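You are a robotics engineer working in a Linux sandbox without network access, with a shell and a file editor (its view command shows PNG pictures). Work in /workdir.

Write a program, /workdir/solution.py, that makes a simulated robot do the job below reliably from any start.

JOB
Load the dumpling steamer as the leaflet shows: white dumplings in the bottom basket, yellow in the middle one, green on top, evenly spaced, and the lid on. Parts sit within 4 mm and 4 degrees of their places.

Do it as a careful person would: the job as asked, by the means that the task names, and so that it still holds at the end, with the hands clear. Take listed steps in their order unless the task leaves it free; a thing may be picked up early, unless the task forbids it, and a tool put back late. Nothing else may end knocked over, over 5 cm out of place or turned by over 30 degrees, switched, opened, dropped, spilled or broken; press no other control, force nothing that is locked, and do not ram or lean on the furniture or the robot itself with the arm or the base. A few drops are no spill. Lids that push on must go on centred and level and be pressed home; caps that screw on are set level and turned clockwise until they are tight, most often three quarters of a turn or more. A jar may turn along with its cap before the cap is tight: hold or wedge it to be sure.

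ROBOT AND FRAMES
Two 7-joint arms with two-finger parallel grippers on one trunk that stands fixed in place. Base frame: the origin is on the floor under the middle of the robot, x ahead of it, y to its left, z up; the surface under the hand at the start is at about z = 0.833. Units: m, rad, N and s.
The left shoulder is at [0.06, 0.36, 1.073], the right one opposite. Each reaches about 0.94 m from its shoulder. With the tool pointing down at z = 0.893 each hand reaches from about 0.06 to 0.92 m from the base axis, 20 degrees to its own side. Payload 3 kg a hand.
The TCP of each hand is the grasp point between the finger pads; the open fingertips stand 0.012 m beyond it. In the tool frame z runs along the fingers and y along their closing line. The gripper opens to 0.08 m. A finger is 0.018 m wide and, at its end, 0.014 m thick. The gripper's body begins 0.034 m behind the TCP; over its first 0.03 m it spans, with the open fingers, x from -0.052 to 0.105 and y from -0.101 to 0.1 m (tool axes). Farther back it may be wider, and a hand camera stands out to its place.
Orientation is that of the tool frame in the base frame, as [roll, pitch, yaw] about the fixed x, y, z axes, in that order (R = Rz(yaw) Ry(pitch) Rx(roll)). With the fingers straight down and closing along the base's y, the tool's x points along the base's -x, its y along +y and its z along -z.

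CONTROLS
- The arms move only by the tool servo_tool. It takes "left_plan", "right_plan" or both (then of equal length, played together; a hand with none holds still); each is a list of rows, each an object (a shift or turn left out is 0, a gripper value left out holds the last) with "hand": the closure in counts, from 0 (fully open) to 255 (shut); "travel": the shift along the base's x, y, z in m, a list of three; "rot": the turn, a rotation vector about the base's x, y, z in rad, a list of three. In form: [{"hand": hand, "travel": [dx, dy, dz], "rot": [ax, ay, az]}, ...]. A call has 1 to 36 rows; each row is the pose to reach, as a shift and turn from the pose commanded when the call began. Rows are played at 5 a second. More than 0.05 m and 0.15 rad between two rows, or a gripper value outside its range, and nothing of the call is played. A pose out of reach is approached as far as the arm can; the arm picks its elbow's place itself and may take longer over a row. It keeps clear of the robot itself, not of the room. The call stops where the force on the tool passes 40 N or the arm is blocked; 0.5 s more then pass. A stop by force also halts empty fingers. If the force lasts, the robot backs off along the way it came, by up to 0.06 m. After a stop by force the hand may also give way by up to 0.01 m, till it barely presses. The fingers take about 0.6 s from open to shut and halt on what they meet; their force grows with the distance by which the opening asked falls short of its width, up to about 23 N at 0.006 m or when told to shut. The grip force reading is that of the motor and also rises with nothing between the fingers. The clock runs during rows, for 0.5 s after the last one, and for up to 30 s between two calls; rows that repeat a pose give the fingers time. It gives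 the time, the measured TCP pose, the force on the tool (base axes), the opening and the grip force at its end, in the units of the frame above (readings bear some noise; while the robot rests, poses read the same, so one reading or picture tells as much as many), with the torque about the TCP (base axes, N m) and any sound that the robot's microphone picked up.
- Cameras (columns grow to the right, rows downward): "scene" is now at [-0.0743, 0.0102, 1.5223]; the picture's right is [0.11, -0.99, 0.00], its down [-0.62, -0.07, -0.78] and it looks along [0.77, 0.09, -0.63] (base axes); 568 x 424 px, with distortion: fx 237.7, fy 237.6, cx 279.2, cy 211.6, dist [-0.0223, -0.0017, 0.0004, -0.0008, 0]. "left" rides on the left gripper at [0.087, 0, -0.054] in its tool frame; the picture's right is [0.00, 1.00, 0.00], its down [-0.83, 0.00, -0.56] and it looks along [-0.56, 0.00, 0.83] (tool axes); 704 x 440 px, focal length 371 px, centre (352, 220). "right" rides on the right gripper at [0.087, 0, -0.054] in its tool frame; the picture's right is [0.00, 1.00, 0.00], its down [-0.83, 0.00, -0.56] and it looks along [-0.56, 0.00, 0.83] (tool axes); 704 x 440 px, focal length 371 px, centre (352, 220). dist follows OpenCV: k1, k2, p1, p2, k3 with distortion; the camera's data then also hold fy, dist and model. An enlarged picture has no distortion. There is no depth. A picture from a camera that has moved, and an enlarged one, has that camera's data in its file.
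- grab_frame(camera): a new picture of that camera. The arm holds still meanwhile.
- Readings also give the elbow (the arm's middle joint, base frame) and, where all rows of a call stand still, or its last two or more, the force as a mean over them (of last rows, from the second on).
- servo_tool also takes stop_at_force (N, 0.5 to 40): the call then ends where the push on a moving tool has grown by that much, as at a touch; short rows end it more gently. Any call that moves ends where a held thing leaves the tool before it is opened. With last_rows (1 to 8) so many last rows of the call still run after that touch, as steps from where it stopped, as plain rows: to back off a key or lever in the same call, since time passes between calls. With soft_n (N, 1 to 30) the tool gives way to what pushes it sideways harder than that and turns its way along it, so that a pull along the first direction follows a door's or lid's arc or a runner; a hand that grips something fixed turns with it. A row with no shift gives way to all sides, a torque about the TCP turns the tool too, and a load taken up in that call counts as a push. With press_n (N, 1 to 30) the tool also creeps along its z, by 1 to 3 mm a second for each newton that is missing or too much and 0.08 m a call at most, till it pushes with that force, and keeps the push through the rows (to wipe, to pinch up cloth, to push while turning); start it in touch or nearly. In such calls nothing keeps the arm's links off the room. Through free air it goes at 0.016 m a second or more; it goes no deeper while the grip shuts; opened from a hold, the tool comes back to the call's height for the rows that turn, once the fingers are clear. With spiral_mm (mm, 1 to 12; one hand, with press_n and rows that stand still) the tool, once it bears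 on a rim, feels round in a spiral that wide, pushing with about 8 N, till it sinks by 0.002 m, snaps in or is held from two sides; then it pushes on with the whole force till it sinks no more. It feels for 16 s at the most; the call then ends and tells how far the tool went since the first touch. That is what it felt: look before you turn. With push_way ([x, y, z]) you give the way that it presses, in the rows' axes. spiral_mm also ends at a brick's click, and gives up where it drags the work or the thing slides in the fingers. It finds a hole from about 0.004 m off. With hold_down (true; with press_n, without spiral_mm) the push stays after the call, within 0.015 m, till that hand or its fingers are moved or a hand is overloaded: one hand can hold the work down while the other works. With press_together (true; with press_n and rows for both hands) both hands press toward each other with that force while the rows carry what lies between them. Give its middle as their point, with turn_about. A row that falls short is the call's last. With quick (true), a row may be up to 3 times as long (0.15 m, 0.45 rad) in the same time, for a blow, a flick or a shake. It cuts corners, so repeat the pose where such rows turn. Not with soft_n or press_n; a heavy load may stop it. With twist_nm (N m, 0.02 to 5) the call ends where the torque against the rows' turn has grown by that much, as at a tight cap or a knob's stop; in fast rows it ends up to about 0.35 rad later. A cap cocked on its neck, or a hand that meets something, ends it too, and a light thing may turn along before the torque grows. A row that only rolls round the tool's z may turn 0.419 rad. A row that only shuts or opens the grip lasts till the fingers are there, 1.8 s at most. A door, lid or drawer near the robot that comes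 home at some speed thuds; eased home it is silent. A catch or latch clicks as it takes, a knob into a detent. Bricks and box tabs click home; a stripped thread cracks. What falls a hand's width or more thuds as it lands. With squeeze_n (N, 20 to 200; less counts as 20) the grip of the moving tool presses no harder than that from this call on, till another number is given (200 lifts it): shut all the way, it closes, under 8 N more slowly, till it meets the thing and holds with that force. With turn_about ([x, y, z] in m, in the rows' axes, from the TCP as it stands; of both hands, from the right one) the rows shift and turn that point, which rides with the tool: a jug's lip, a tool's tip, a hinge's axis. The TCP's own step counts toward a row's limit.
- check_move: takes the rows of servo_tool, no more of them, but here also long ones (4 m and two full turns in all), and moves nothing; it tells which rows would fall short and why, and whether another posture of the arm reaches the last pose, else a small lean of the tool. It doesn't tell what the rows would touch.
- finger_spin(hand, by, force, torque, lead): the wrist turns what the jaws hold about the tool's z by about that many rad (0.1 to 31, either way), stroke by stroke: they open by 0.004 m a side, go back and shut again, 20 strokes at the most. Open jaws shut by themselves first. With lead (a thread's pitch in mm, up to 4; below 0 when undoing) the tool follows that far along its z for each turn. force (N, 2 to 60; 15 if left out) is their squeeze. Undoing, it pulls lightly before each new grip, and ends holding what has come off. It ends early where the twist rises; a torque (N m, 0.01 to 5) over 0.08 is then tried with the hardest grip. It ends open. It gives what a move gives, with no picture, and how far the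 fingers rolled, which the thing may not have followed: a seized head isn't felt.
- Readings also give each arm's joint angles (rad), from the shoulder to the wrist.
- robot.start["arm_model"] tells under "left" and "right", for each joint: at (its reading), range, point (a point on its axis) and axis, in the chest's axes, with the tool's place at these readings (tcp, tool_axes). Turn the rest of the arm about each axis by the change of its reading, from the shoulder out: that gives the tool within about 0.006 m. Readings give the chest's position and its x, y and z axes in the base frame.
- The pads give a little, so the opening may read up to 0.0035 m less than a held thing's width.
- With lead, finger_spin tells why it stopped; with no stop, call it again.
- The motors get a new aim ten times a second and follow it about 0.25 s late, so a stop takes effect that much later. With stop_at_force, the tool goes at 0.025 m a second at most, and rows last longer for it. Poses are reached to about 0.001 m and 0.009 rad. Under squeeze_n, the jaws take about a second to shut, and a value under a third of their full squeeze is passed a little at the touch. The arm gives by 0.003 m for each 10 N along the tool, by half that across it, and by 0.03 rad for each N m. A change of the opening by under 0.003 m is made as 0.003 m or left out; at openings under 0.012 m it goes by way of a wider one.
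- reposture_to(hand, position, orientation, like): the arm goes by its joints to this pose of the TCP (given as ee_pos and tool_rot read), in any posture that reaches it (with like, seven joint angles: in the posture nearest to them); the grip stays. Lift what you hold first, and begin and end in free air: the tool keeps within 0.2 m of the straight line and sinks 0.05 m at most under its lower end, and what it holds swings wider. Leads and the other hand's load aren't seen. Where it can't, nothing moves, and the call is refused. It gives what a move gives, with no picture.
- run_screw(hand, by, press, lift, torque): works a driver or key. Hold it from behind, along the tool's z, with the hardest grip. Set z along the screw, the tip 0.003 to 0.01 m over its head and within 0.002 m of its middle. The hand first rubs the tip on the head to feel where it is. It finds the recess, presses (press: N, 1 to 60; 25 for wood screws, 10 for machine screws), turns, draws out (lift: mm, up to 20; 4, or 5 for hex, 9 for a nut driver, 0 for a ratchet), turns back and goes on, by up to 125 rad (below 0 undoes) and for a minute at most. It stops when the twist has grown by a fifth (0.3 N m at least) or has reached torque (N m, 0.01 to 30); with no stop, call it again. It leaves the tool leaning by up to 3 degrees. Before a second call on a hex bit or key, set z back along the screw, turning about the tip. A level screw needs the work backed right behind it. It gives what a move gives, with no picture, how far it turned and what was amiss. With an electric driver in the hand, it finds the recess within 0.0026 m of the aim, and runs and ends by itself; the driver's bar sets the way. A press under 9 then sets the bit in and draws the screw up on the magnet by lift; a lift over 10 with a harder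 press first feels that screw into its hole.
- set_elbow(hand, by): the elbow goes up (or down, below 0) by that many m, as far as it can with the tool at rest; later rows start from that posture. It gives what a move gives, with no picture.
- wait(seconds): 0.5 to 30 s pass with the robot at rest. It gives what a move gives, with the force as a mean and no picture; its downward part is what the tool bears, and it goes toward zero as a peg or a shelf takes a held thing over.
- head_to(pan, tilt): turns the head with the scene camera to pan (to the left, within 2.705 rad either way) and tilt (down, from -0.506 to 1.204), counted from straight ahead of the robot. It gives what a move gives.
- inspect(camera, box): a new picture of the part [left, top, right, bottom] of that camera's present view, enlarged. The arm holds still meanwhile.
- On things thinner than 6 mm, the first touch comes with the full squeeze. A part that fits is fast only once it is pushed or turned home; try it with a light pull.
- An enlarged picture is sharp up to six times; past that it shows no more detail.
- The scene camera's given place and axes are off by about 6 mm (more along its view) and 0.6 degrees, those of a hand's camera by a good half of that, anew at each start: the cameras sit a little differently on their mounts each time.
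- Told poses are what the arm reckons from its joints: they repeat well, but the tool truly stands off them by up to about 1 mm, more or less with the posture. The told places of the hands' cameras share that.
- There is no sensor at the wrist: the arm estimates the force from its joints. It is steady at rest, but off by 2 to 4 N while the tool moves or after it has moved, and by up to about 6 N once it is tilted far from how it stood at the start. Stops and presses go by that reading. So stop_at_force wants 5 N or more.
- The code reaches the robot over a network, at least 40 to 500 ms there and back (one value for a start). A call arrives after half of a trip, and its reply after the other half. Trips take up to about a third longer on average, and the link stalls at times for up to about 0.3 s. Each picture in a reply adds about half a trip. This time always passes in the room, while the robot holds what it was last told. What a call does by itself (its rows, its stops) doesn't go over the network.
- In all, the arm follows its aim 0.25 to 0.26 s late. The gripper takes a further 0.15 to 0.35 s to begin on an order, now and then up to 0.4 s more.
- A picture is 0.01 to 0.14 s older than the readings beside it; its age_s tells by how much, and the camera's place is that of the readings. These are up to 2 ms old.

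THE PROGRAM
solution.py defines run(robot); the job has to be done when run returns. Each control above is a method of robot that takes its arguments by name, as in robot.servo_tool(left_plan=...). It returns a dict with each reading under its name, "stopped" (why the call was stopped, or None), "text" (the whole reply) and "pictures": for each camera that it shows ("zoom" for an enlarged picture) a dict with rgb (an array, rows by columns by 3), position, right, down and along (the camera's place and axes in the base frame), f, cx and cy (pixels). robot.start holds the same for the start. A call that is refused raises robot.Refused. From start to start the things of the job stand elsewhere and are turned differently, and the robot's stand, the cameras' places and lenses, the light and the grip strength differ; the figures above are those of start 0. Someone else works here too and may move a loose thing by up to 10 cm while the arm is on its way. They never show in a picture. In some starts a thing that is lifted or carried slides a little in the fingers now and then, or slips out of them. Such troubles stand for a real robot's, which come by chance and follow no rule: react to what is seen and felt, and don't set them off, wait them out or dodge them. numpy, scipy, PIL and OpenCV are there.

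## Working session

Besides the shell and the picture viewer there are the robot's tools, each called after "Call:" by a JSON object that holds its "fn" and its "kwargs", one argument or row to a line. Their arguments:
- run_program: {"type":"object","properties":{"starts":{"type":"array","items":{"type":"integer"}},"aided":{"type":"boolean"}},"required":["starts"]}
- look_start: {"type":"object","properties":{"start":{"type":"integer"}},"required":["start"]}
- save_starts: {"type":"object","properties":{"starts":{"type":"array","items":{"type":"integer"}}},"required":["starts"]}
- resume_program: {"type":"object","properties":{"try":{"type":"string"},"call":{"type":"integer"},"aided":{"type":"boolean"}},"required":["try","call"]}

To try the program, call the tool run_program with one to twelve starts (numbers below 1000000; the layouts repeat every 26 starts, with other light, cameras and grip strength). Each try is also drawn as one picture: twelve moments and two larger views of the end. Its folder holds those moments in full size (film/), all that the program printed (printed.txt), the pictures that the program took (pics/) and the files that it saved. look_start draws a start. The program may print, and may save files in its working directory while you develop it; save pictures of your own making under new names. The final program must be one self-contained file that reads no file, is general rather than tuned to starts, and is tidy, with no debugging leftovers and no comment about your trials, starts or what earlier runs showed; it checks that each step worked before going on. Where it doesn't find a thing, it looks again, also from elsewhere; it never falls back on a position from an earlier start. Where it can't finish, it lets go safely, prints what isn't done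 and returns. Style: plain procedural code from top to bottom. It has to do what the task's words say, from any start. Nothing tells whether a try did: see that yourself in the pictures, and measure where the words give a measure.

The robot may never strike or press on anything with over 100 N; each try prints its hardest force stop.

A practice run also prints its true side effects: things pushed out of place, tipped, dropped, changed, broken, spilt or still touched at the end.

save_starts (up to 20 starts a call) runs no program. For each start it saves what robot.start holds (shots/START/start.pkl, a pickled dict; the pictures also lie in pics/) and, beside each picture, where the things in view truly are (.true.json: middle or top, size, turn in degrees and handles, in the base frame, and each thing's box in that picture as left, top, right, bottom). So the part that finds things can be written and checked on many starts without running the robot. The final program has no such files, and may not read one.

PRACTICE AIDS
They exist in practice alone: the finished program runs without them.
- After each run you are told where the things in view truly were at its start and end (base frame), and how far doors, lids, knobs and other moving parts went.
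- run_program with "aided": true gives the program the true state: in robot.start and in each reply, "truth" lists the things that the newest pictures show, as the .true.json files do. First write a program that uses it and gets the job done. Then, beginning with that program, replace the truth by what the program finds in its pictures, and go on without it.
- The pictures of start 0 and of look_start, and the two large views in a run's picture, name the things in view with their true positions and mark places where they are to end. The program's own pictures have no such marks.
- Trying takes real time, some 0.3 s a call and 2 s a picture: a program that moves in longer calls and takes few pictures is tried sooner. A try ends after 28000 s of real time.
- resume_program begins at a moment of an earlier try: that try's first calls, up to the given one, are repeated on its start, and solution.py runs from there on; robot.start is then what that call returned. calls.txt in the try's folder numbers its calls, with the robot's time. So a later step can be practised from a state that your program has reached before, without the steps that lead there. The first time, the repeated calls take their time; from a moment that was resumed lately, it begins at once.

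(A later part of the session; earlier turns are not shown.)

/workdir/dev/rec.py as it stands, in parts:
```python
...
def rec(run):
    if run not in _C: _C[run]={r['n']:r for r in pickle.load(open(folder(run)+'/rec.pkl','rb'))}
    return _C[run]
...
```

```bash
cd /workdir/runs && grep -h "      = <\|sight_\|held_part\|PLAN\|look_closely <" 017_start16/log.txt | cut -c1-220 | head -150
```

```text
 36   66.8   < plan_part PLAN left <basket [0.665  0.2788 0.8885] lean 0.0 sup 0.96 grain 89.6> [err [-0.  -1.2 -0.5] yaw -90.0 tilt 0] pick -55/0 put 36/0 cpu 0.1
 39   71.9   < look_closely <basket [0.6649 0.2795 0.889 ] lean 0.0 sup 1.00 grain 89.7> [err [-0.1 -0.5  0. ] yaw -90.0 tilt 0] cpu 0.6
 39   71.9   < plan_part PLAN left <basket [0.6649 0.2795 0.889 ] lean 0.0 sup 1.00 grain 89.7> [err [-0.1 -0.5  0. ] yaw -90.0 tilt 0] pick -60/0 put 31/0 cpu 0.0
 42   77.6         = <pot [0.7598 0.1143 0.903 ] lean 0.0 sup 0.68> [err [-0.2 -0.7  0. ] yaw 0.0 tilt 0] 
 42   77.6   > carry_part  PLAN left <basket [0.6649 0.2795 0.889 ] lean 0.0 sup 1.00 grain 89.7> [err [-0.1 -0.5  0. ] yaw -90.0 tilt 0] pick -60/0 put 31/0
 46   83.6     < sight_ring [-0.0007 -0.0003  0.    ] cpu 0.1
 49   88.8     < sight_ring [-0.0004  0.0006  0.    ] cpu 0.1
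 57  102.9     < held_part ([-0.     -0.069  -0.0137], [-0.  0. -1.]) cpu 0.2
 64  113.6         = <basket [0.7595 0.1133 0.9519] lean 0.4 sup 0.97 grain -0.8> [err [-0.5 -0.7 -0.1] yaw -1.0 tilt 0] 
 68  122.8   < plan_dumpling PLAN left <white [ 0.6418 -0.0252  0.8481] lean 0.0 sup 0.93> [err [ 0.8 -0.2 -1.9] yaw -97.0 tilt 0] pick -35/-4 put 30/-4 depth 0.0075 merit -0.0012 target [0.7303 0.0967 0.916 ] final True
 72  136.9   < look_closely <white [ 0.6407 -0.0253  0.8505] lean 0.0 sup 1.00 crown 0.63> [err [-0.3 -0.3  0.5] yaw -97.0 tilt 0] cpu 0.4
 72  136.9   < plan_dumpling PLAN left <white [ 0.6407 -0.0253  0.8505] lean 0.0 sup 1.00 crown 0.63> [err [-0.3 -0.3  0.5] yaw -97.0 tilt 0] pick -35/-4 put 30/-4 depth 0.0075 merit -0.0012 target [0.7303 0.0967 0.916 ]
 72  136.9   > carry_dumpling  PLAN left <white [ 0.6407 -0.0253  0.8505] lean 0.0 sup 1.00 crown 0.63> [err [-0.3 -0.3  0.5] yaw -97.0 tilt 0] pick -35/-4 put 30/-4 depth 0.0075 merit -0.0012 target [0.7303 0.0967 0.916
 77  143.8     < sight_dumpling [-0.0001 -0.     -0.0006] cpu 0.1
 86  158.6     < sight_basket [-0.0004 -0.0004  0.    ] cpu 0.1
 93  170.4         = <basket [0.7594 0.1131 0.952 ] lean 0.4 sup 0.97 grain -0.8> [err [-0.6 -0.9  0. ] yaw -1.0 tilt 0] 
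 93  170.4         = <white [0.7299 0.0962 0.9158] lean 0.0 sup 1.00 crown 0.60> [err [-0.1  0.2 -0.2] yaw -32.0 tilt 0] off 0.3
 93  170.4   < plan_dumpling PLAN left <white [ 0.6979 -0.0989  0.8501] lean 0.0 sup 0.70> [err [-0.1  0.1  0.1] yaw -57.0 tilt 0] pick -35/8 put -30/8 depth 0.0090 merit -0.0013 target [0.789  0.0967 0.916 ] final True 
 97  182.1   < look_closely <white [ 0.6981 -0.0991  0.8501] lean 0.0 sup 1.00 crown 0.70> [err [ 0.1 -0.1  0.1] yaw -57.0 tilt 0] cpu 0.5
 97  182.1   < plan_dumpling PLAN left <white [ 0.6981 -0.0991  0.8501] lean 0.0 sup 1.00 crown 0.70> [err [ 0.1 -0.1  0.1] yaw -57.0 tilt 0] pick -35/8 put -30/8 depth 0.0090 merit -0.0013 target [0.789  0.0967 0.916 ] 
 97  182.1   > carry_dumpling  PLAN left <white [ 0.6981 -0.0991  0.8501] lean 0.0 sup 1.00 crown 0.70> [err [ 0.1 -0.1  0.1] yaw -57.0 tilt 0] pick -35/8 put -30/8 depth 0.0090 merit -0.0013 target [0.789  0.0967 0.916 
101  189.9     < sight_dumpling [-0.0001  0.0001 -0.0003] cpu 0.1
110  204.8     < sight_basket [ 0.0003  0.0002 -0.    ] cpu 0.1
117  218.8         = <basket [0.7595 0.113  0.952 ] lean 0.4 sup 0.97 grain -0.8> [err [-0.5 -1.   0. ] yaw -1.0 tilt 0] 
117  218.8         = <white [0.7303 0.0961 0.916 ] lean 0.0 sup 1.00 crown 0.56> [err [ 0.3  0.1 -0. ] yaw -32.0 tilt 0] off 0.3
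117  218.8         = <white [0.7897 0.0973 0.9154] lean 0.0 sup 0.98 crown 0.61> [err [ 0.7 -0.7 -0.6] yaw -52.0 tilt 0] off 0.8
117  218.8   < plan_dumpling PLAN right <white [ 0.7724 -0.2119  0.8461] lean 0.0 sup 0.57> [err [ 0.4  1.1 -0.9] yaw -175.0 tilt 27] pick -65/0 put 30/0 depth 0.0060 merit -0.0001 target [ 0.6398 -0.026   0.85  ] final 
122  232.0   < look_closely <white [ 0.7732 -0.2103  0.8471] lean 26.8 sup 1.00 crown 0.75> [err [1.2 2.7 0.1] yaw -175.0 tilt 27] cpu 0.5
122  232.0   < plan_dumpling PLAN right <white [ 0.7732 -0.2103  0.8471] lean 26.8 sup 1.00 crown 0.75> [err [1.2 2.7 0.1] yaw -175.0 tilt 27] pick 80/27 put 30/0 depth 0.0075 merit -0.0003 target [ 0.6398 -0.026   0.85 
122  232.0   > carry_dumpling  PLAN right <white [ 0.7732 -0.2103  0.8471] lean 26.8 sup 1.00 crown 0.75> [err [1.2 2.7 0.1] yaw -175.0 tilt 27] pick 80/27 put 30/0 depth 0.0075 merit -0.0003 target [ 0.6398 -0.026   0.8
126  239.1     < sight_dumpling [-0.0001 -0.      0.0002] cpu 0.1
142  267.8         = <basket [0.7599 0.1146 0.952 ] lean 0.4 sup 0.97 grain -0.8> [err [-0.1  0.6  0. ] yaw -1.0 tilt 0] 
142  267.8         = <white [0.7307 0.0969 0.9156] lean 0.0 sup 1.00 crown 0.60> [err [ 0.7  0.9 -0.4] yaw -32.0 tilt 0] off 1.1
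142  267.8         = <white [0.7902 0.0983 0.9149] lean 0.0 sup 0.93 crown 0.65> [err [ 1.2  0.3 -1.1] yaw -52.0 tilt 0] off 0.7
145  276.2   < plan_dumpling PLAN left <white [ 0.6403 -0.026   0.8475] lean 0.0 sup 0.98> [err [ 1.3  0.  -2.5] yaw 135.0 tilt 0] pick -35/-8 put -90/-8 depth 0.0090 merit -0.0014 target [0.7599 0.1491 0.916 ] final Tru
149  290.0   < look_closely <white [ 0.6389 -0.026   0.8508] lean 0.0 sup 1.00 crown 0.70> [err [-0.1 -0.   0.8] yaw 135.0 tilt 0] cpu 0.5
149  290.0   < plan_dumpling PLAN left <white [ 0.6389 -0.026   0.8508] lean 0.0 sup 1.00 crown 0.70> [err [-0.1 -0.   0.8] yaw 135.0 tilt 0] pick -35/-8 put -90/-8 depth 0.0090 merit -0.0014 target [0.7599 0.1491 0.916 
149  290.0   > carry_dumpling  PLAN left <white [ 0.6389 -0.026   0.8508] lean 0.0 sup 1.00 crown 0.70> [err [-0.1 -0.   0.8] yaw 135.0 tilt 0] pick -35/-8 put -90/-8 depth 0.0090 merit -0.0014 target [0.7599 0.1491 0.91
154  297.0     < sight_dumpling [-0.0001 -0.0001 -0.0005] cpu 0.1
163  312.2     < sight_basket [-0.0005 -0.0009  0.    ] cpu 0.1
170  328.5         = <basket [0.7596 0.113  0.952 ] lean 0.4 sup 0.97 grain -0.8> [err [-0.4 -1.   0. ] yaw -1.0 tilt 0] 
170  328.5         = <white [0.7303 0.0962 0.9159] lean 0.0 sup 1.00 crown 0.63> [err [ 0.3  0.2 -0.1] yaw -32.0 tilt 0] off 0.2
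170  328.5         = <white [0.7601 0.1486 0.9156] lean 0.0 sup 0.85 crown 0.58> [err [ 0.1 -0.4 -0.4] yaw 81.0 tilt 0] off 1.2
170  328.5         = <white [0.7896 0.0973 0.9159] lean 0.0 sup 0.93 crown 0.63> [err [ 0.6 -0.7 -0.1] yaw -52.0 tilt 0] off 0.7
173  334.8   < plan_part PLAN left <basket [0.8402 0.278  0.8889] lean 0.0 sup 0.90 grain -55.0> [err [ 0.2 -2.  -0.1] yaw -55.0 tilt 0] pick -75/0 put -20/0 cpu 0.0
176  343.6   < look_closely <basket [0.8398 0.2792 0.8888] lean 0.0 sup 0.99 grain -55.4> [err [-0.2 -0.8 -0.2] yaw -55.0 tilt 0] cpu 0.4
176  343.6   < plan_part PLAN left <basket [0.8398 0.2792 0.8888] lean 0.0 sup 0.99 grain -55.4> [err [-0.2 -0.8 -0.2] yaw -55.0 tilt 0] pick -70/0 put -14/0 cpu 0.0
180  353.9         = <basket [0.7592 0.1136 0.952 ] lean 0.4 sup 0.97 grain -0.8> [err [-0.8 -0.4  0. ] yaw -1.0 tilt 0] 
180  353.9         = <white [0.7303 0.0964 0.9166] lean 0.0 sup 0.95 crown 0.46> [err [0.3 0.4 0.6] yaw -32.0 tilt 0] off 0.6
180  353.9         = <white [0.7599 0.1484 0.9156] lean 0.0 sup 0.98 crown 0.57> [err [-0.1 -0.6 -0.4] yaw 81.0 tilt 0] off 0.7
180  353.9         = <white [0.7895 0.0974 0.916 ] lean 0.0 sup 0.97 crown 0.50> [err [ 0.5 -0.6  0. ] yaw -52.0 tilt 0] off 0.6
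180  353.9   > carry_part  PLAN left <basket [0.8398 0.2792 0.8888] lean 0.0 sup 0.99 grain -55.4> [err [-0.2 -0.8 -0.2] yaw -55.0 tilt 0] pick -70/0 put -14/0
184  362.0     < sight_ring [ 0.0003 -0.0005 -0.    ] cpu 0.1
187  366.3     < sight_ring [ 0.0002 -0.      0.    ] cpu 0.1
195  379.9     < held_part ([ 0.0006  0.069  -0.0141], [-0.  0. -1.]) cpu 0.2
202  391.9         = <basket [0.7606 0.114  1.0011] lean 0.6 sup 1.00 grain 0.3> [err [-0.4 -0.   0.1] yaw 1.0 tilt 0] 
206  401.5   < plan_dumpling PLAN left <yellow [ 0.6343 -0.0912  0.8469] lean 0.0 sup 1.00> [err [ 1.3 -0.2 -3.1] yaw -97.0 tilt 0] pick -40/4 put -30/4 depth 0.0075 merit -0.0011 target [0.7896 0.0974 0.965 ] final True
210  414.9   < look_closely <yellow [ 0.6322 -0.0909  0.8501] lean 0.0 sup 1.00 crown 0.76> [err [-0.8  0.1  0.1] yaw -97.0 tilt 0] cpu 0.4
210  414.9   < plan_dumpling PLAN left <yellow [ 0.6322 -0.0909  0.8501] lean 0.0 sup 1.00 crown 0.76> [err [-0.8  0.1  0.1] yaw -97.0 tilt 0] pick -40/4 put -30/4 depth 0.0075 merit -0.0009 target [0.7896 0.0974 0.965 ]
210  414.9   > carry_dumpling  PLAN left <yellow [ 0.6322 -0.0909  0.8501] lean 0.0 sup 1.00 crown 0.76> [err [-0.8  0.1  0.1] yaw -97.0 tilt 0] pick -40/4 put -30/4 depth 0.0075 merit -0.0009 target [0.7896 0.0974 0.965
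214  421.5     < sight_dumpling [-0.      0.     -0.0002] cpu 0.1
223  437.3     < sight_basket [ 0.0002 -0.0001 -0.    ] cpu 0.1
230  451.2         = <basket [0.7607 0.1138 1.001 ] lean 0.6 sup 1.00 grain 0.3> [err [-0.3 -0.2  0. ] yaw 1.0 tilt 0] 
230  451.2         = <yellow [0.7909 0.0971 0.9642] lean 0.0 sup 0.92 crown 0.54> [err [-0.1 -0.9 -0.8] yaw -87.0 tilt 0] off 1.2
230  451.2   < plan_dumpling PLAN left <yellow [ 0.6893 -0.1645  0.8504] lean 0.0 sup 0.88> [err [-0.7 -0.5  0.4] yaw -57.0 tilt 0] pick -40/11 put -150/11 depth 0.0105 merit -0.0023 target [0.7308 0.097  0.965 ] final T
234  463.2   < look_closely <yellow [ 0.6901 -0.1645  0.8502] lean 0.0 sup 1.00 crown 0.69> [err [ 0.1 -0.5  0.2] yaw -57.0 tilt 0] cpu 0.4
234  463.2   < plan_dumpling PLAN left <yellow [ 0.6901 -0.1645  0.8502] lean 0.0 sup 1.00 crown 0.69> [err [ 0.1 -0.5  0.2] yaw -57.0 tilt 0] pick -40/11 put -150/11 depth 0.0105 merit -0.0023 target [0.7308 0.097  0.96
234  463.2   > carry_dumpling  PLAN left <yellow [ 0.6901 -0.1645  0.8502] lean 0.0 sup 1.00 crown 0.69> [err [ 0.1 -0.5  0.2] yaw -57.0 tilt 0] pick -40/11 put -150/11 depth 0.0105 merit -0.0023 target [0.7308 0.097  0.
238  471.3     < sight_dumpling [-0.0001 -0.     -0.0003] cpu 0.1
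247  488.5     < sight_basket [ 0.0002 -0.0003 -0.    ] cpu 0.1
255  507.4         = <basket [0.7606 0.114  1.001 ] lean 0.6 sup 1.00 grain 0.3> [err [-0.4  0.   0. ] yaw 1.0 tilt 0] 
255  507.4         = <yellow [0.7305 0.0971 0.9655] lean 0.0 sup 1.00 crown 0.51> [err [-0.5  0.1  0.5] yaw -167.0 tilt 0] off 0.3
255  507.4         = <yellow [0.7908 0.0973 0.9643] lean 0.0 sup 0.93 crown 0.59> [err [-0.2 -0.7 -0.7] yaw -87.0 tilt 0] off 1.2
255  507.4   < plan_dumpling PLAN right <yellow [ 0.7751 -0.0407  0.8459] lean 0.0 sup 0.95> [err [ 3.1  0.3 -4.1] yaw -17.0 tilt 0] pick 50/4 put 25/4 depth 0.0090 merit -0.0007 target [ 0.6296 -0.0654  0.85  ] final Fa
260  519.8   < look_closely <yellow [ 0.7716 -0.0411  0.8497] lean 0.0 sup 1.00 crown 0.68> [err [-0.4 -0.1 -0.3] yaw -17.0 tilt 0] cpu 0.4
260  519.8   < plan_dumpling PLAN left <yellow [ 0.7716 -0.0411  0.8497] lean 0.0 sup 1.00 crown 0.68> [err [-0.4 -0.1 -0.3] yaw -17.0 tilt 0] pick -140/-14 put -80/-14 depth 0.0105 merit -0.0070 target [0.7599 0.1483 0.
260  519.8   > carry_dumpling  PLAN left <yellow [ 0.7716 -0.0411  0.8497] lean 0.0 sup 1.00 crown 0.68> [err [-0.4 -0.1 -0.3] yaw -17.0 tilt 0] pick -140/-14 put -80/-14 depth 0.0105 merit -0.0070 target [0.7599 0.1483 
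266  537.0     < sight_dumpling [ 0.     -0.0001  0.0005] cpu 0.1
275  552.4     < sight_basket [ 0.0001  0.     -0.    ] cpu 0.1
282  567.4         = <basket [0.7606 0.114  1.001 ] lean 0.6 sup 1.00 grain 0.3> [err [-0.4 -0.   0. ] yaw 1.0 tilt 0] 
282  567.4         = <yellow [0.7304 0.0969 0.9656] lean 0.0 sup 1.00 crown 0.53> [err [-0.6 -0.1  0.6] yaw -167.0 tilt 0] off 0.4
282  567.4         = <yellow [0.7907 0.0973 0.9645] lean 0.0 sup 0.93 crown 0.55> [err [-0.3 -0.7 -0.5] yaw -87.0 tilt 0] off 1.1
282  567.4         = <yellow [0.7608 0.1483 0.9649] lean 0.0 sup 0.92 crown 0.55> [err [-0.2  0.3 -0.1] yaw 43.0 tilt 0] off 0.9
285  573.3   < plan_part PLAN left <basket [0.783  0.4356 0.8889] lean 0.0 sup 0.89 grain -21.6> [err [ 1.  -1.4 -0.1] yaw -22.0 tilt 0] pick -35/0 put -13/0 cpu 0.0
288  580.2   < look_closely <basket [0.782  0.4362 0.8888] lean 0.0 sup 1.00 grain -21.7> [err [ 0.  -0.8 -0.2] yaw -22.0 tilt 0] cpu 0.4
288  580.2   < plan_part PLAN left <basket [0.782  0.4362 0.8888] lean 0.0 sup 1.00 grain -21.7> [err [ 0.  -0.8 -0.2] yaw -22.0 tilt 0] pick -35/0 put -13/0 cpu 0.0
292  590.8         = <basket [0.7608 0.1137 1.001 ] lean 0.6 sup 1.00 grain 0.3> [err [-0.2 -0.3  0. ] yaw 1.0 tilt 0] 
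292  590.8         = <yellow [0.7606 0.148  0.9657] lean 0.0 sup 0.88 crown 0.43> [err [-0.4  0.   0.7] yaw 43.0 tilt 0] off 0.5
292  590.8         = <yellow [0.7302 0.0965 0.9642] lean 0.0 sup 0.90 crown 0.36> [err [-0.8 -0.5 -0.8] yaw -167.0 tilt 0] off 0.8
292  590.8         = <yellow [0.7908 0.0975 0.9625] lean 0.0 sup 0.87 crown 0.45> [err [-0.2 -0.5 -2.5] yaw -87.0 tilt 0] off 1.1
292  590.8   > carry_part  PLAN left <basket [0.782  0.4362 0.8888] lean 0.0 sup 1.00 grain -21.7> [err [ 0.  -0.8 -0.2] yaw -22.0 tilt 0] pick -35/0 put -13/0
296  599.2     < sight_ring [-0.0004 -0.0001  0.    ] cpu 0.1
299  603.7     < sight_ring [-0.0004  0.0002  0.    ] cpu 0.2
307  619.0     < held_part ([-0.     -0.069  -0.0134], [-0.  0. -1.]) cpu 0.2
314  632.2         = <basket [0.7601 0.1138 1.0498] lean 0.5 sup 1.00 grain 0.1> [err [ 0.1 -0.2 -0.2] yaw 0.0 tilt 0] 
318  643.7   < plan_dumpling PLAN left <green [ 0.7089 -0.0327  0.8452] lean 0.0 sup 0.90> [err [ 2.9  0.3 -4.8] yaw -57.0 tilt 0] pick -75/-8 put 30/-8 depth 0.0105 merit -0.0017 target [0.7306 0.0969 1.014 ] final True
322  658.5   < look_closely <green [ 0.7063 -0.0334  0.8499] lean 0.0 sup 1.00 crown 0.61> [err [ 0.3 -0.4 -0.1] yaw -57.0 tilt 0] cpu 0.4
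322  658.5   < plan_dumpling PLAN left <green [ 0.7063 -0.0334  0.8499] lean 0.0 sup 1.00 crown 0.61> [err [ 0.3 -0.4 -0.1] yaw -57.0 tilt 0] pick -70/-8 put 30/-8 depth 0.0090 merit -0.0015 target [0.7306 0.0969 1.014 ]
322  658.5   > carry_dumpling  PLAN left <green [ 0.7063 -0.0334  0.8499] lean 0.0 sup 1.00 crown 0.61> [err [ 0.3 -0.4 -0.1] yaw -57.0 tilt 0] pick -70/-8 put 30/-8 depth 0.0090 merit -0.0015 target [0.7306 0.0969 1.014
327  666.1     < sight_dumpling [ 0.     -0.      0.0002] cpu 0.1
336  682.8     < sight_basket [-0.0004 -0.0004  0.    ] cpu 0.1
343  698.0         = <basket [0.7599 0.114  1.05  ] lean 0.5 sup 1.00 grain 0.1> [err [-0.1 -0.   0. ] yaw 0.0 tilt 0] 
343  698.0         = <green [0.7298 0.0969 1.0145] lean 0.0 sup 0.88 crown 0.46> [err [-0.2 -0.1  0.5] yaw 43.0 tilt 0] off 0.6
343  698.0   < plan_dumpling PLAN left <green [ 0.6266 -0.1578  0.8456] lean 0.0 sup 0.98> [err [ 1.6 -1.8 -4.4] yaw -97.0 tilt 0] pick 25/-8 put -90/-8 depth 0.0105 merit -0.0017 target [0.7596 0.1482 1.014 ] final True
347  708.5   < look_closely <green [ 0.6245 -0.1566  0.8498] lean 0.0 sup 1.00 crown 0.74> [err [-0.5 -0.6 -0.2] yaw -97.0 tilt 0] cpu 0.4
347  708.5   < plan_dumpling PLAN left <green [ 0.6245 -0.1566  0.8498] lean 0.0 sup 1.00 crown 0.74> [err [-0.5 -0.6 -0.2] yaw -97.0 tilt 0] pick 20/-8 put -90/-8 depth 0.0090 merit -0.0015 target [0.7596 0.1482 1.014 ]
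347  708.5   > carry_dumpling  PLAN left <green [ 0.6245 -0.1566  0.8498] lean 0.0 sup 1.00 crown 0.74> [err [-0.5 -0.6 -0.2] yaw -97.0 tilt 0] pick 20/-8 put -90/-8 depth 0.0090 merit -0.0015 target [0.7596 0.1482 1.014
351  713.9     < sight_dumpling [-0.      0.      0.0005] cpu 0.1
360  730.9     < sight_basket [-0.0002  0.0003  0.    ] cpu 0.1
367  742.2         = <basket [0.76   0.1139 1.05  ] lean 0.5 sup 1.00 grain 0.1> [err [ 0.  -0.1  0. ] yaw 0.0 tilt 0] 
367  742.2         = <green [0.7597 0.1484 1.0154] lean 0.0 sup 0.90 crown 0.58> [err [-0.3 -0.6  1.4] yaw 153.0 tilt 0] off 0.3
367  742.2         = <green [0.73   0.0968 1.0144] lean 0.0 sup 0.90 crown 0.47> [err [-0.  -0.2  0.4] yaw 43.0 tilt 0] off 0.5
367  742.2   < plan_dumpling PLAN left <green [ 0.7636 -0.1075  0.8491] lean 0.0 sup 0.88> [err [-0.4 -0.5 -0.9] yaw -17.0 tilt 0] pick -35/14 put -30/14 depth 0.0105 merit -0.0061 target [0.7893 0.0973 1.014 ] final Tru
370  747.4   < look_closely <green [ 0.7636 -0.1073  0.85  ] lean 0.0 sup 1.00 crown 0.73> [err [-0.4 -0.3 -0. ] yaw -17.0 tilt 0] cpu 0.4
370  747.4   < plan_dumpling PLAN left <green [ 0.7636 -0.1073  0.85  ] lean 0.0 sup 1.00 crown 0.73> [err [-0.4 -0.3 -0. ] yaw -17.0 tilt 0] pick -35/14 put -30/14 depth 0.0105 merit -0.0060 target [0.7893 0.0973 1.014 
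370  747.4   > carry_dumpling  PLAN left <green [ 0.7636 -0.1073  0.85  ] lean 0.0 sup 1.00 crown 0.73> [err [-0.4 -0.3 -0. ] yaw -17.0 tilt 0] pick -35/14 put -30/14 depth 0.0105 merit -0.0060 target [0.7893 0.0973 1.01
374  755.5     < sight_dumpling [-0.      0.     -0.0002] cpu 0.1
384  771.2     < sight_basket [ 0.      0.0001 -0.    ] cpu 0.1
391  785.0         = <basket [0.7601 0.1142 1.05  ] lean 0.5 sup 1.00 grain 0.1> [err [0.1 0.2 0. ] yaw 0.0 tilt 0] 
391  785.0         = <green [0.7597 0.1486 1.0151] lean 0.0 sup 0.92 crown 0.55> [err [-0.3 -0.4  1.1] yaw 153.0 tilt 0] off 0.2
391  785.0         = <green [0.7297 0.097  1.0141] lean 0.0 sup 0.90 crown 0.47> [err [-0.3 -0.   0.1] yaw 43.0 tilt 0] off 0.8
391  785.0         = <green [0.789  0.0974 1.0132] lean 0.0 sup 0.83 crown 0.55> [err [-0.  -0.6 -0.8] yaw -12.0 tilt 0] off 0.4
395  795.5   < plan_part PLAN right <lid [ 0.9197 -0.1499  0.8603] lean 0.0 sup 0.77 grain 20.8> [err [-2.3  1.1  1.3] yaw -159.0 tilt 0] pick -165/-37 put 174/-37 cpu 0.0
398  805.4   < look_closely <lid [ 0.9221 -0.1505  0.8583] lean 0.0 sup 1.00 grain 20.9> [err [ 0.1  0.5 -0.7] yaw -159.0 tilt 0] cpu 0.3
398  805.4   < plan_part PLAN right <lid [ 0.9221 -0.1505  0.8583] lean 0.0 sup 1.00 grain 20.9> [err [ 0.1  0.5 -0.7] yaw -159.0 tilt 0] pick -165/-37 put 174/-37 cpu 0.0
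401  810.3         = <basket [0.7602 0.1149 1.05  ] lean 0.5 sup 1.00 grain 0.1> [err [0.2 0.9 0. ] yaw 0.0 tilt 0] 
401  810.3         = <green [0.7305 0.0978 1.014 ] lean 0.0 sup 0.87 crown 0.58> [err [0.5 0.8 0. ] yaw 43.0 tilt 0] off 0.3
401  810.3         = <green [0.7897 0.0985 1.013 ] lean 0.0 sup 0.83 crown 0.61> [err [ 0.7  0.5 -1. ] yaw -12.0 tilt 0] off 0.3
401  810.3         = <green [0.76   0.1499 1.013 ] lean 0.0 sup 0.85 crown 0.66> [err [-0.   0.9 -1. ] yaw 153.0 tilt 0] off 0.7
401  810.3   > carry_part  PLAN right <lid [ 0.9221 -0.1505  0.8583] lean 0.0 sup 1.00 grain 20.9> [err [ 0.1  0.5 -0.7] yaw -159.0 tilt 0] pick -165/-37 put 174/-37
405  814.6     < sight_ring None cpu 0.1
408  819.4     < sight_ring [ 0.0001 -0.0004 -0.    ] cpu 0.2
411  824.7         = <basket [0.7599 0.1153 1.05  ] lean 0.5 sup 1.00 grain 0.1> [err [-0.1  1.3  0. ] yaw 0.0 tilt 0] 
411  824.7         = <green [0.7303 0.0982 1.0141] lean 0.0 sup 0.87 crown 0.52> [err [0.3 1.2 0.1] yaw 43.0 tilt 0] off 0.3
411  824.7         = <green [0.7894 0.0989 1.0138] lean 0.0 sup 0.83 crown 0.55> [err [ 0.4  0.9 -0.2] yaw -12.0 tilt 0] off 0.4
411  824.7         = <green [0.7599 0.1501 1.0137] lean 0.0 sup 0.90 crown 0.59> [err [-0.1  1.1 -0.3] yaw 153.0 tilt 0] off 0.6
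414  833.0   < plan_part PLAN right <lid [ 0.9201 -0.1501  0.8594] lean 0.0 sup 0.78 grain 21.1> [err [-1.9  0.9  0.4] yaw -159.0 tilt 0] pick -165/-37 put 174/-37 cpu 0.0
417  842.3   < look_closely <lid [ 0.9223 -0.1504  0.8583] lean 0.0 sup 1.00 grain 20.9> [err [ 0.3  0.6 -0.7] yaw -159.0 tilt 0] cpu 0.3
417  842.3   < plan_part PLAN right <lid [ 0.9223 -0.1504  0.8583] lean 0.0 sup 1.00 grain 20.9> [err [ 0.3  0.6 -0.7] yaw -159.0 tilt 0] pick -165/-37 put 174/-37 cpu 0.0
420  847.3         = <basket [0.7599 0.1152 1.05  ] lean 0.5 sup 1.00 grain 0.1> [err [-0.1  1.2  0. ] yaw 0.0 tilt 0] 
420  847.3         = <green [0.7303 0.0979 1.0139] lean 0.0 sup 0.92 crown 0.59> [err [ 0.3  0.9 -0.1] yaw 43.0 tilt 0] off 0.4
420  847.3         = <green [0.7893 0.0988 1.0142] lean 0.0 sup 0.80 crown 0.55> [err [0.3 0.8 0.2] yaw -12.0 tilt 0] off 0.2
420  847.3         = <green [0.7599 0.1501 1.013 ] lean 0.0 sup 0.87 crown 0.61> [err [-0.1  1.1 -1. ] yaw 153.0 tilt 0] off 0.6
420  847.3   > carry_part  PLAN right <lid [ 0.9223 -0.1504  0.8583] lean 0.0 sup 1.00 grain 20.9> [err [ 0.3  0.6 -0.7] yaw -159.0 tilt 0] pick -165/-37 put 174/-37
424  851.9     < sight_ring [ 0.0005 -0.0006  0.    ] cpu 0.1
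427  856.7     < sight_ring [-0.0002 -0.0008 -0.    ] cpu 0.1
435  872.4     < held_part ([-0.0095 -0.0001  0.0194], [ 0.6004  0.0025 -0.7997]) cpu 0.1
442  881.2         = <lid [0.7596 0.1156 1.0681] lean 0.1 sup 1.00 grain 2.4> [err [ 0.6  0.6 -0.9] yaw -178.0 tilt 0] 
```

```bash
cd /workdir/runs && grep -n -B14 -A22 "< move False" 017_start11/log.txt | cut -c1-170; grep -n "sight_.* None\|look_closely None\|plan_.* None" 017*/log.txt | cut -c1-120; sed -n '/^427 /,/^438 /p' 017_start16/log.txt | cut -c1-150
```

```text
599-332  558.7         . servo right 10 [ 0.7417 -0.2683  0.8564] 10/-4 open 45.8 ff 0.1 F [-1.   0.4 -0.6]   
600-332  558.7     < lower 0.0007 cpu 0.0
601-333  559.9       . servo right 1 [ 0.7416 -0.2683  0.8565] 10/-4 open 36.7 ff 0.6 F [-1.1  0.4 -0.8]   
602-334  561.0       . servo right 1 [ 0.7417 -0.2682  0.8566] 10/-4 open 28.3 ff 12.2 F [-0.9  0.5 -0.6] STOP stopped in row 1 (right hand): the held thing left the tool
603-335  562.0       . wait right 0 [ 0.7417 -0.2683  0.8566] 10/-4 open 34.7 ff 1.0 F [-0.9  0.4 -0.7]   
604-335  562.0     < grip_gently True cpu 0.0
605-336  563.6       . servo right 5 [ 0.7413 -0.2688  0.9013] 10/-4 open 34.7 ff 0.6 F [-0.3 -0.4 -0.6]   
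606-337  566.2         . servo right 10 [ 0.7416 -0.2686  1.0951] 10/-4 open 34.7 ff 0.5 F [ 0.4  1.  -1.4]   
607-338  567.3         . wait right 0 [ 0.7416 -0.2687  1.0948] 10/-4 open 34.7 ff 1.0 F [ 0.2  1.  -1.1]   
608-339  570.1         . servo right 11 [ 0.7289 -0.0526  1.0944] 30/-4 open 34.7 ff 0.7 F [-1.1 -1.  -0.5]   
609-340  570.1       . grab_frame {'camera': 'right'}
610-340  570.1     < sight_basket [-0.0001  0.0001  0.    ] cpu 0.1
611-341  571.5         . servo right 3 [ 0.7297 -0.0512  1.0701] 30/-4 open 34.7 ff 0.2 F [-1.4 -0.5  1. ]   
612-342  572.5         . wait right 0 [ 0.7297 -0.0513  1.0702] 30/-4 open 34.7 ff 0.3 F [-1.3 -0.4  1.1]   
613:342  572.5       < move False cpu 0.0
614-342  572.5     < lower 0.0507 cpu 0.0
615-342  572.5     > put_back  right ([ 0.7417 -0.2683  0.8566], 10/-4) 0.0410
616-343  573.6       . wait right 0 [ 0.7297 -0.0513  1.0702] 30/-4 open 34.7 ff 1.5 F [-1.3 -0.5  1.1]   
617-344  574.4           . servo right 1 [ 0.7301 -0.0521  1.0848] 30/-4 open 34.7 ff 1.0 F [-1.  -1.2  0.3]   
618-345  577.1           . servo right 11 [ 0.7416 -0.2674  1.0863] 10/-4 open 34.7 ff 0.5 F [-1.9  0.7  0.4]   
619-346  578.2           . wait right 0 [ 0.7417 -0.2678  1.0861] 10/-4 open 34.7 ff 0.6 F [-1.6  0.6 -0.1]   
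620-347  580.8           . servo right 10 [ 0.7416 -0.2687  0.9015] 10/-4 open 34.7 ff 0.4 F [-1.2  0.4 -0.5]   
621-348  582.0           . wait right 0 [ 0.7416 -0.2686  0.9016] 10/-4 open 34.7 ff 0.5 F [-0.9  0.1 -0.6]   
622-349  582.7           . servo right 1 [ 0.7416 -0.2683  0.9011] 10/-4 open 34.7 ff 0.4 F [-1.1 -0.1 -1.2]   
623-350  583.8           . wait right 0 [ 0.7413 -0.2679  0.901 ] 10/-4 open 34.7 ff 0.6 F [-1.  -0.2 -1. ]   
624-351  586.4           . servo right 10 [ 0.7419 -0.2686  0.856 ] 10/-4 open 34.7 ff 1.2 F [-1.1  0.1  0.8]   
625-351  586.4       < lower 0.0004 cpu 0.0
626-352  587.3       . servo right 1 [ 0.7419 -0.2686  0.856 ] 10/-4 open 40.6 ff 0.0 F [-1.   0.1  0.3]   
627-353  589.1         . servo right 6 [ 0.7416 -0.2684  0.9063] 10/-4 open 40.6 ff 0.0 F [-0.5 -0.4 -0.8]   
628-353  589.1     < put_back None cpu 0.0
629-353  589.1   < carry_dumpling False cpu 0.3
630-353  589.1   > look_at_stack  right None 1
631-354  591.1         . servo right 7 [ 0.7416 -0.2682  1.1537] 10/-4 open 40.6 ff 0.1 F [-1.1  0.5 -1.6]   
632-355  596.0         . servo right 22 [0.702  0.0117 1.1536] 140/-35 open 40.6 ff 0.1 F [-1.2 -1.5  0.6]   
633-356  596.0     . grab_frame {'camera': 'right'}
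634-356  596.0   < look_at_stack True cpu 0.4
635-356  596.0         = <basket [ 0.7587 -0.0355  1.05  ] lean 0.7 sup 1.00 grain -0.2> [err [-0.3  0.5  0. ] yaw 0.0 tilt 0] 
017_start11/log.txt:374:206  343.0     < sight_dumpling None cpu 0.1
017_start11/log.txt:682:382  639.3   < plan_dumpling None cpu 0.2
017_start16/log.txt:733:405  814.6     < sight_ring None cpu 0.1
427  856.7       . grab_frame {'camera': 'right'}
427  856.7     < sight_ring [-0.0002 -0.0008 -0.    ] cpu 0.1
428  858.7         . servo right 3 [ 0.918  -0.1514  0.9248] -165/-37 open 41.3 ff 0.1 F [-1.5 -0.2 -2.1]   
429  861.5         . servo right 10 [ 0.9187 -0.1529  0.8762] -165/-37 open 41.3 ff 0.1 F [-0.9 -0.7 -2.7]   
429  861.5     < lower 0.0007 cpu 0.0
430  862.8     . servo right 1 [ 0.9186 -0.1529  0.8762] -165/-37 open 23.1 ff 34.6 F [-0.6 -0.9 -2.7]   
431  864.2       . servo right 3 [ 0.9187 -0.1524  0.8956] -165/-37 open 23.1 ff 33.9 F [-1.1 -0.8 -3. ]   
432  867.4         . servo right 12 [ 0.9187 -0.1531  1.1263] -165/-37 open 23.1 ff 34.0 F [-0.1  0.  -3.8]   
433  871.4         . servo right 16 [0.7562 0.1151 1.1265] 174/-37 open 23.1 ff 34.2 F [-1.4 -1.5 -1.6]   
434  872.4         . servo right 1 [0.7558 0.1165 1.1108] 175/-37 open 23.1 ff 34.6 F [-1.  -1.8 -1.4]   
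435  872.4       . grab_frame {'camera': 'right'}
435  872.4     < held_part ([-0.0095 -0.0001  0.0194], [ 0.6004  0.0025 -0.7997]) cpu 0.1
436  873.9         . servo right 1 [0.7562 0.1154 1.1103] 174/-37 open 23.1 ff 34.0 F [-1.  -2.  -1.5]   
437  875.7         . servo right 5 [0.7561 0.115  1.0884] 175/-37 open 23.1 ff 34.3 F [ 0.1 -0.5 -1.2]   
437  875.7     < lower 0.0002 cpu 0.0
438  877.1     . servo right 1 [0.7559 0.115  1.0884] 175/-37 open 42.0 ff 0.1 F [ 0.1 -0.5 -1.4]   
```

```bash
cd /workdir/dev && python - <<'EOF'
from rec import *
R=rec('017_11')
for n in (333,334,335): print(n,R[n]['kw'],'\n',[l for l in R[n]['out']['text'].split('\n') if not l.startswith(('left','chest','head','right_j','right_el'))])
import collections
# all second closing steps and holding force statistics
for run in ('016_0','017_0','017_3','017_11','017_16'):
    R=rec(run); L=[];F=[];W=[]
    for n,r in R.items():
        h='left' if 'left_plan' in r['kw'] else 'right' if 'right_plan' in r['kw'] else h if n>3 else 'left'
        if r['stack'] and r['stack'][-1]=='grip_gently': L.append('%.1f/%.1f%s'%(r['out'][h+'_opening']*1e3,r['out'][h+'_finger_force'],'!' if r['out']['stopped'] else ''))
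        elif 'carry_dumpling' in r['stack'] and r['name']!='grab_frame' and r['out'][h+'_opening']<0.036: (W if r['name']=='wait' else F).append(r['out'][h+'_finger_force'])
    print(run,' '.join(L)); print('   F',np.percentile(F,[0,10,50,90,100]),'W',np.sort(W))
EOF
```

```text
333 {'right_plan': [{'hand': 137.06250000000003}]} 
 ['time_s: 559.9', 'right_ee_pos: [0.7416, -0.2683, 0.8565]', 'right_tool_rot: [3.138, -0.068, -2.967]', 'right_wrist_force: [-1.1, 0.4, -0.8]', 'right_mean force: [-0.94, 0.37, -0.69]', 'right_ft_torque: [-0.07, 0.06, 0.15]', 'right_opening: 0.0367', 'right_finger_force: 0.6', "right joints allow a turn about the tool's z of: [2.443, -4.014]"]
334 {'right_plan': [{'hand': 145.03125}]} 
 ['time_s: 561.0', 'right_ee_pos: [0.7417, -0.2682, 0.8566]', 'right_tool_rot: [3.138, -0.068, -2.967]', 'right_wrist_force: [-0.9, 0.5, -0.6]', 'right_mean force: [-0.91, 0.4, -0.63]', 'right_ft_torque: [-0.07, 0.06, 0.16]', 'right_opening: 0.0283', 'right_finger_force: 12.2', "right joints allow a turn about the tool's z of: [2.443, -4.014]", 'stopped in row 1 (right hand): the held thing left the tool; the commanded pose is now the measured one']
335 {'seconds': 0.5} 
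 ['time_s: 562.0', 'right_ee_pos: [0.7417, -0.2683, 0.8566]', 'right_tool_rot: [3.138, -0.068, -2.967]', 'right_wrist_force: [-0.9, 0.4, -0.7]', 'right_mean force: [-0.95, 0.38, -0.72]', 'right_ft_torque: [-0.08, 0.07, 0.15]', 'right_opening: 0.0347', 'right_finger_force: 1.0']
016_0 36.9/0.0 34.6/1.3! 34.6/1.5 36.7/0.1 34.0/1.7! 34.0/1.6 37.0/0.0 35.0/2.2 34.8/1.6 36.9/0.0 34.6/1.3! 34.6/1.4 37.0/0.1 34.8/1.3! 34.6/1.0 37.2/0.0 34.8/1.3! 34.8/1.1 36.9/0.2 34.8/1.8 34.8/1.8 36.7/0.2 34.6/2.2 34.6/1.9 36.7/1.0 34.6/1.8 34.4/1.7 37.4/0.1 35.0/0.6! 35.0/1.2 37.0/0.1 35.0/2.4 34.8/1.8 37.0/0.1 34.8/2.0! 34.8/1.7 36.9/0.7 34.8/2.0 34.6/1.7 36.7/0.8 34.6/2.0 34.4/1.9 37.4/0.1 35.0/1.5! 35.0/1.1 36.9/0.2 34.6/1.2! 34.6/1.4
   F [0.8 1.1 1.6 1.9 2.3] W []
017_0 37.2/0.1 34.8/1.4! 34.8/1.5 36.9/0.5 34.6/1.5! 34.6/1.3 37.0/0.0 34.8/1.2! 34.8/1.7 36.7/0.1 34.6/2.2 34.4/2.1 37.4/0.1 35.0/0.6! 35.0/1.0 37.0/0.8 34.8/1.9 34.8/1.7 36.7/0.0 34.4/1.6! 34.6/1.3 37.4/0.0 35.0/1.5! 35.0/1.3 37.0/0.0 35.0/2.1 34.8/1.6
   F [0.9  1.08 1.5  1.82 2.1 ] W []
017_3 37.4/0.1 34.8/1.3! 34.8/0.5 40.7/0.1 35.9/0.5 33.7/1.5! 33.7/2.0 36.5/0.4 34.3/2.3 34.1/1.8 37.0/0.1 34.3/1.2! 34.3/1.0 37.2/0.1 34.5/0.9! 34.5/1.5 37.2/0.1 34.5/1.1! 34.5/2.1 36.5/0.2 34.1/1.3! 34.1/1.9 37.2/0.1 34.5/1.8! 34.5/1.5 37.0/0.3 34.3/1.1! 34.3/1.4 37.4/0.1 34.8/0.9! 34.8/1.2 36.7/0.4 34.3/1.0! 34.3/1.3
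   F [0.6  1.02 1.6  1.9  2.6 ] W []
017_11 37.1/0.1 34.3/1.0! 34.3/1.5 37.4/0.1 34.7/1.2! 34.7/1.0 36.7/0.3 28.7/13.0! 34.3/1.4 37.4/0.1 34.7/1.0! 34.7/1.2 36.7/0.1 34.3/1.4! 34.3/1.5 37.1/0.1 34.7/1.3! 34.7/1.1 36.7/0.1 28.7/13.0! 34.7/1.4 36.7/0.6 28.3/12.2! 34.7/1.0 36.7/0.1 33.9/0.9! 33.9/1.3 37.1/0.1 34.3/0.3 34.3/1.1
   F [0.2  0.6  1.1  1.67 2.2 ] W [0.3 0.5 0.6 0.6 1.  1.5]
017_16 36.7/0.1 34.3/1.6! 34.3/1.8 37.4/0.0 34.7/1.6! 34.7/1.4 37.1/0.1 34.7/1.4! 34.7/1.2 36.7/0.1 34.3/1.5! 34.3/1.7 36.7/0.2 34.3/1.2! 34.3/1.4 37.4/0.0 34.7/1.3! 34.7/1.4 36.7/0.2 34.3/1.7! 34.3/1.9 36.7/0.3 34.3/2.3! 34.3/1.7 37.4/0.1 34.7/1.7! 34.7/1.4 36.7/0.0 34.7/2.5 34.3/2.0
   F [1.   1.11 1.5  2.   2.3 ] W []
```

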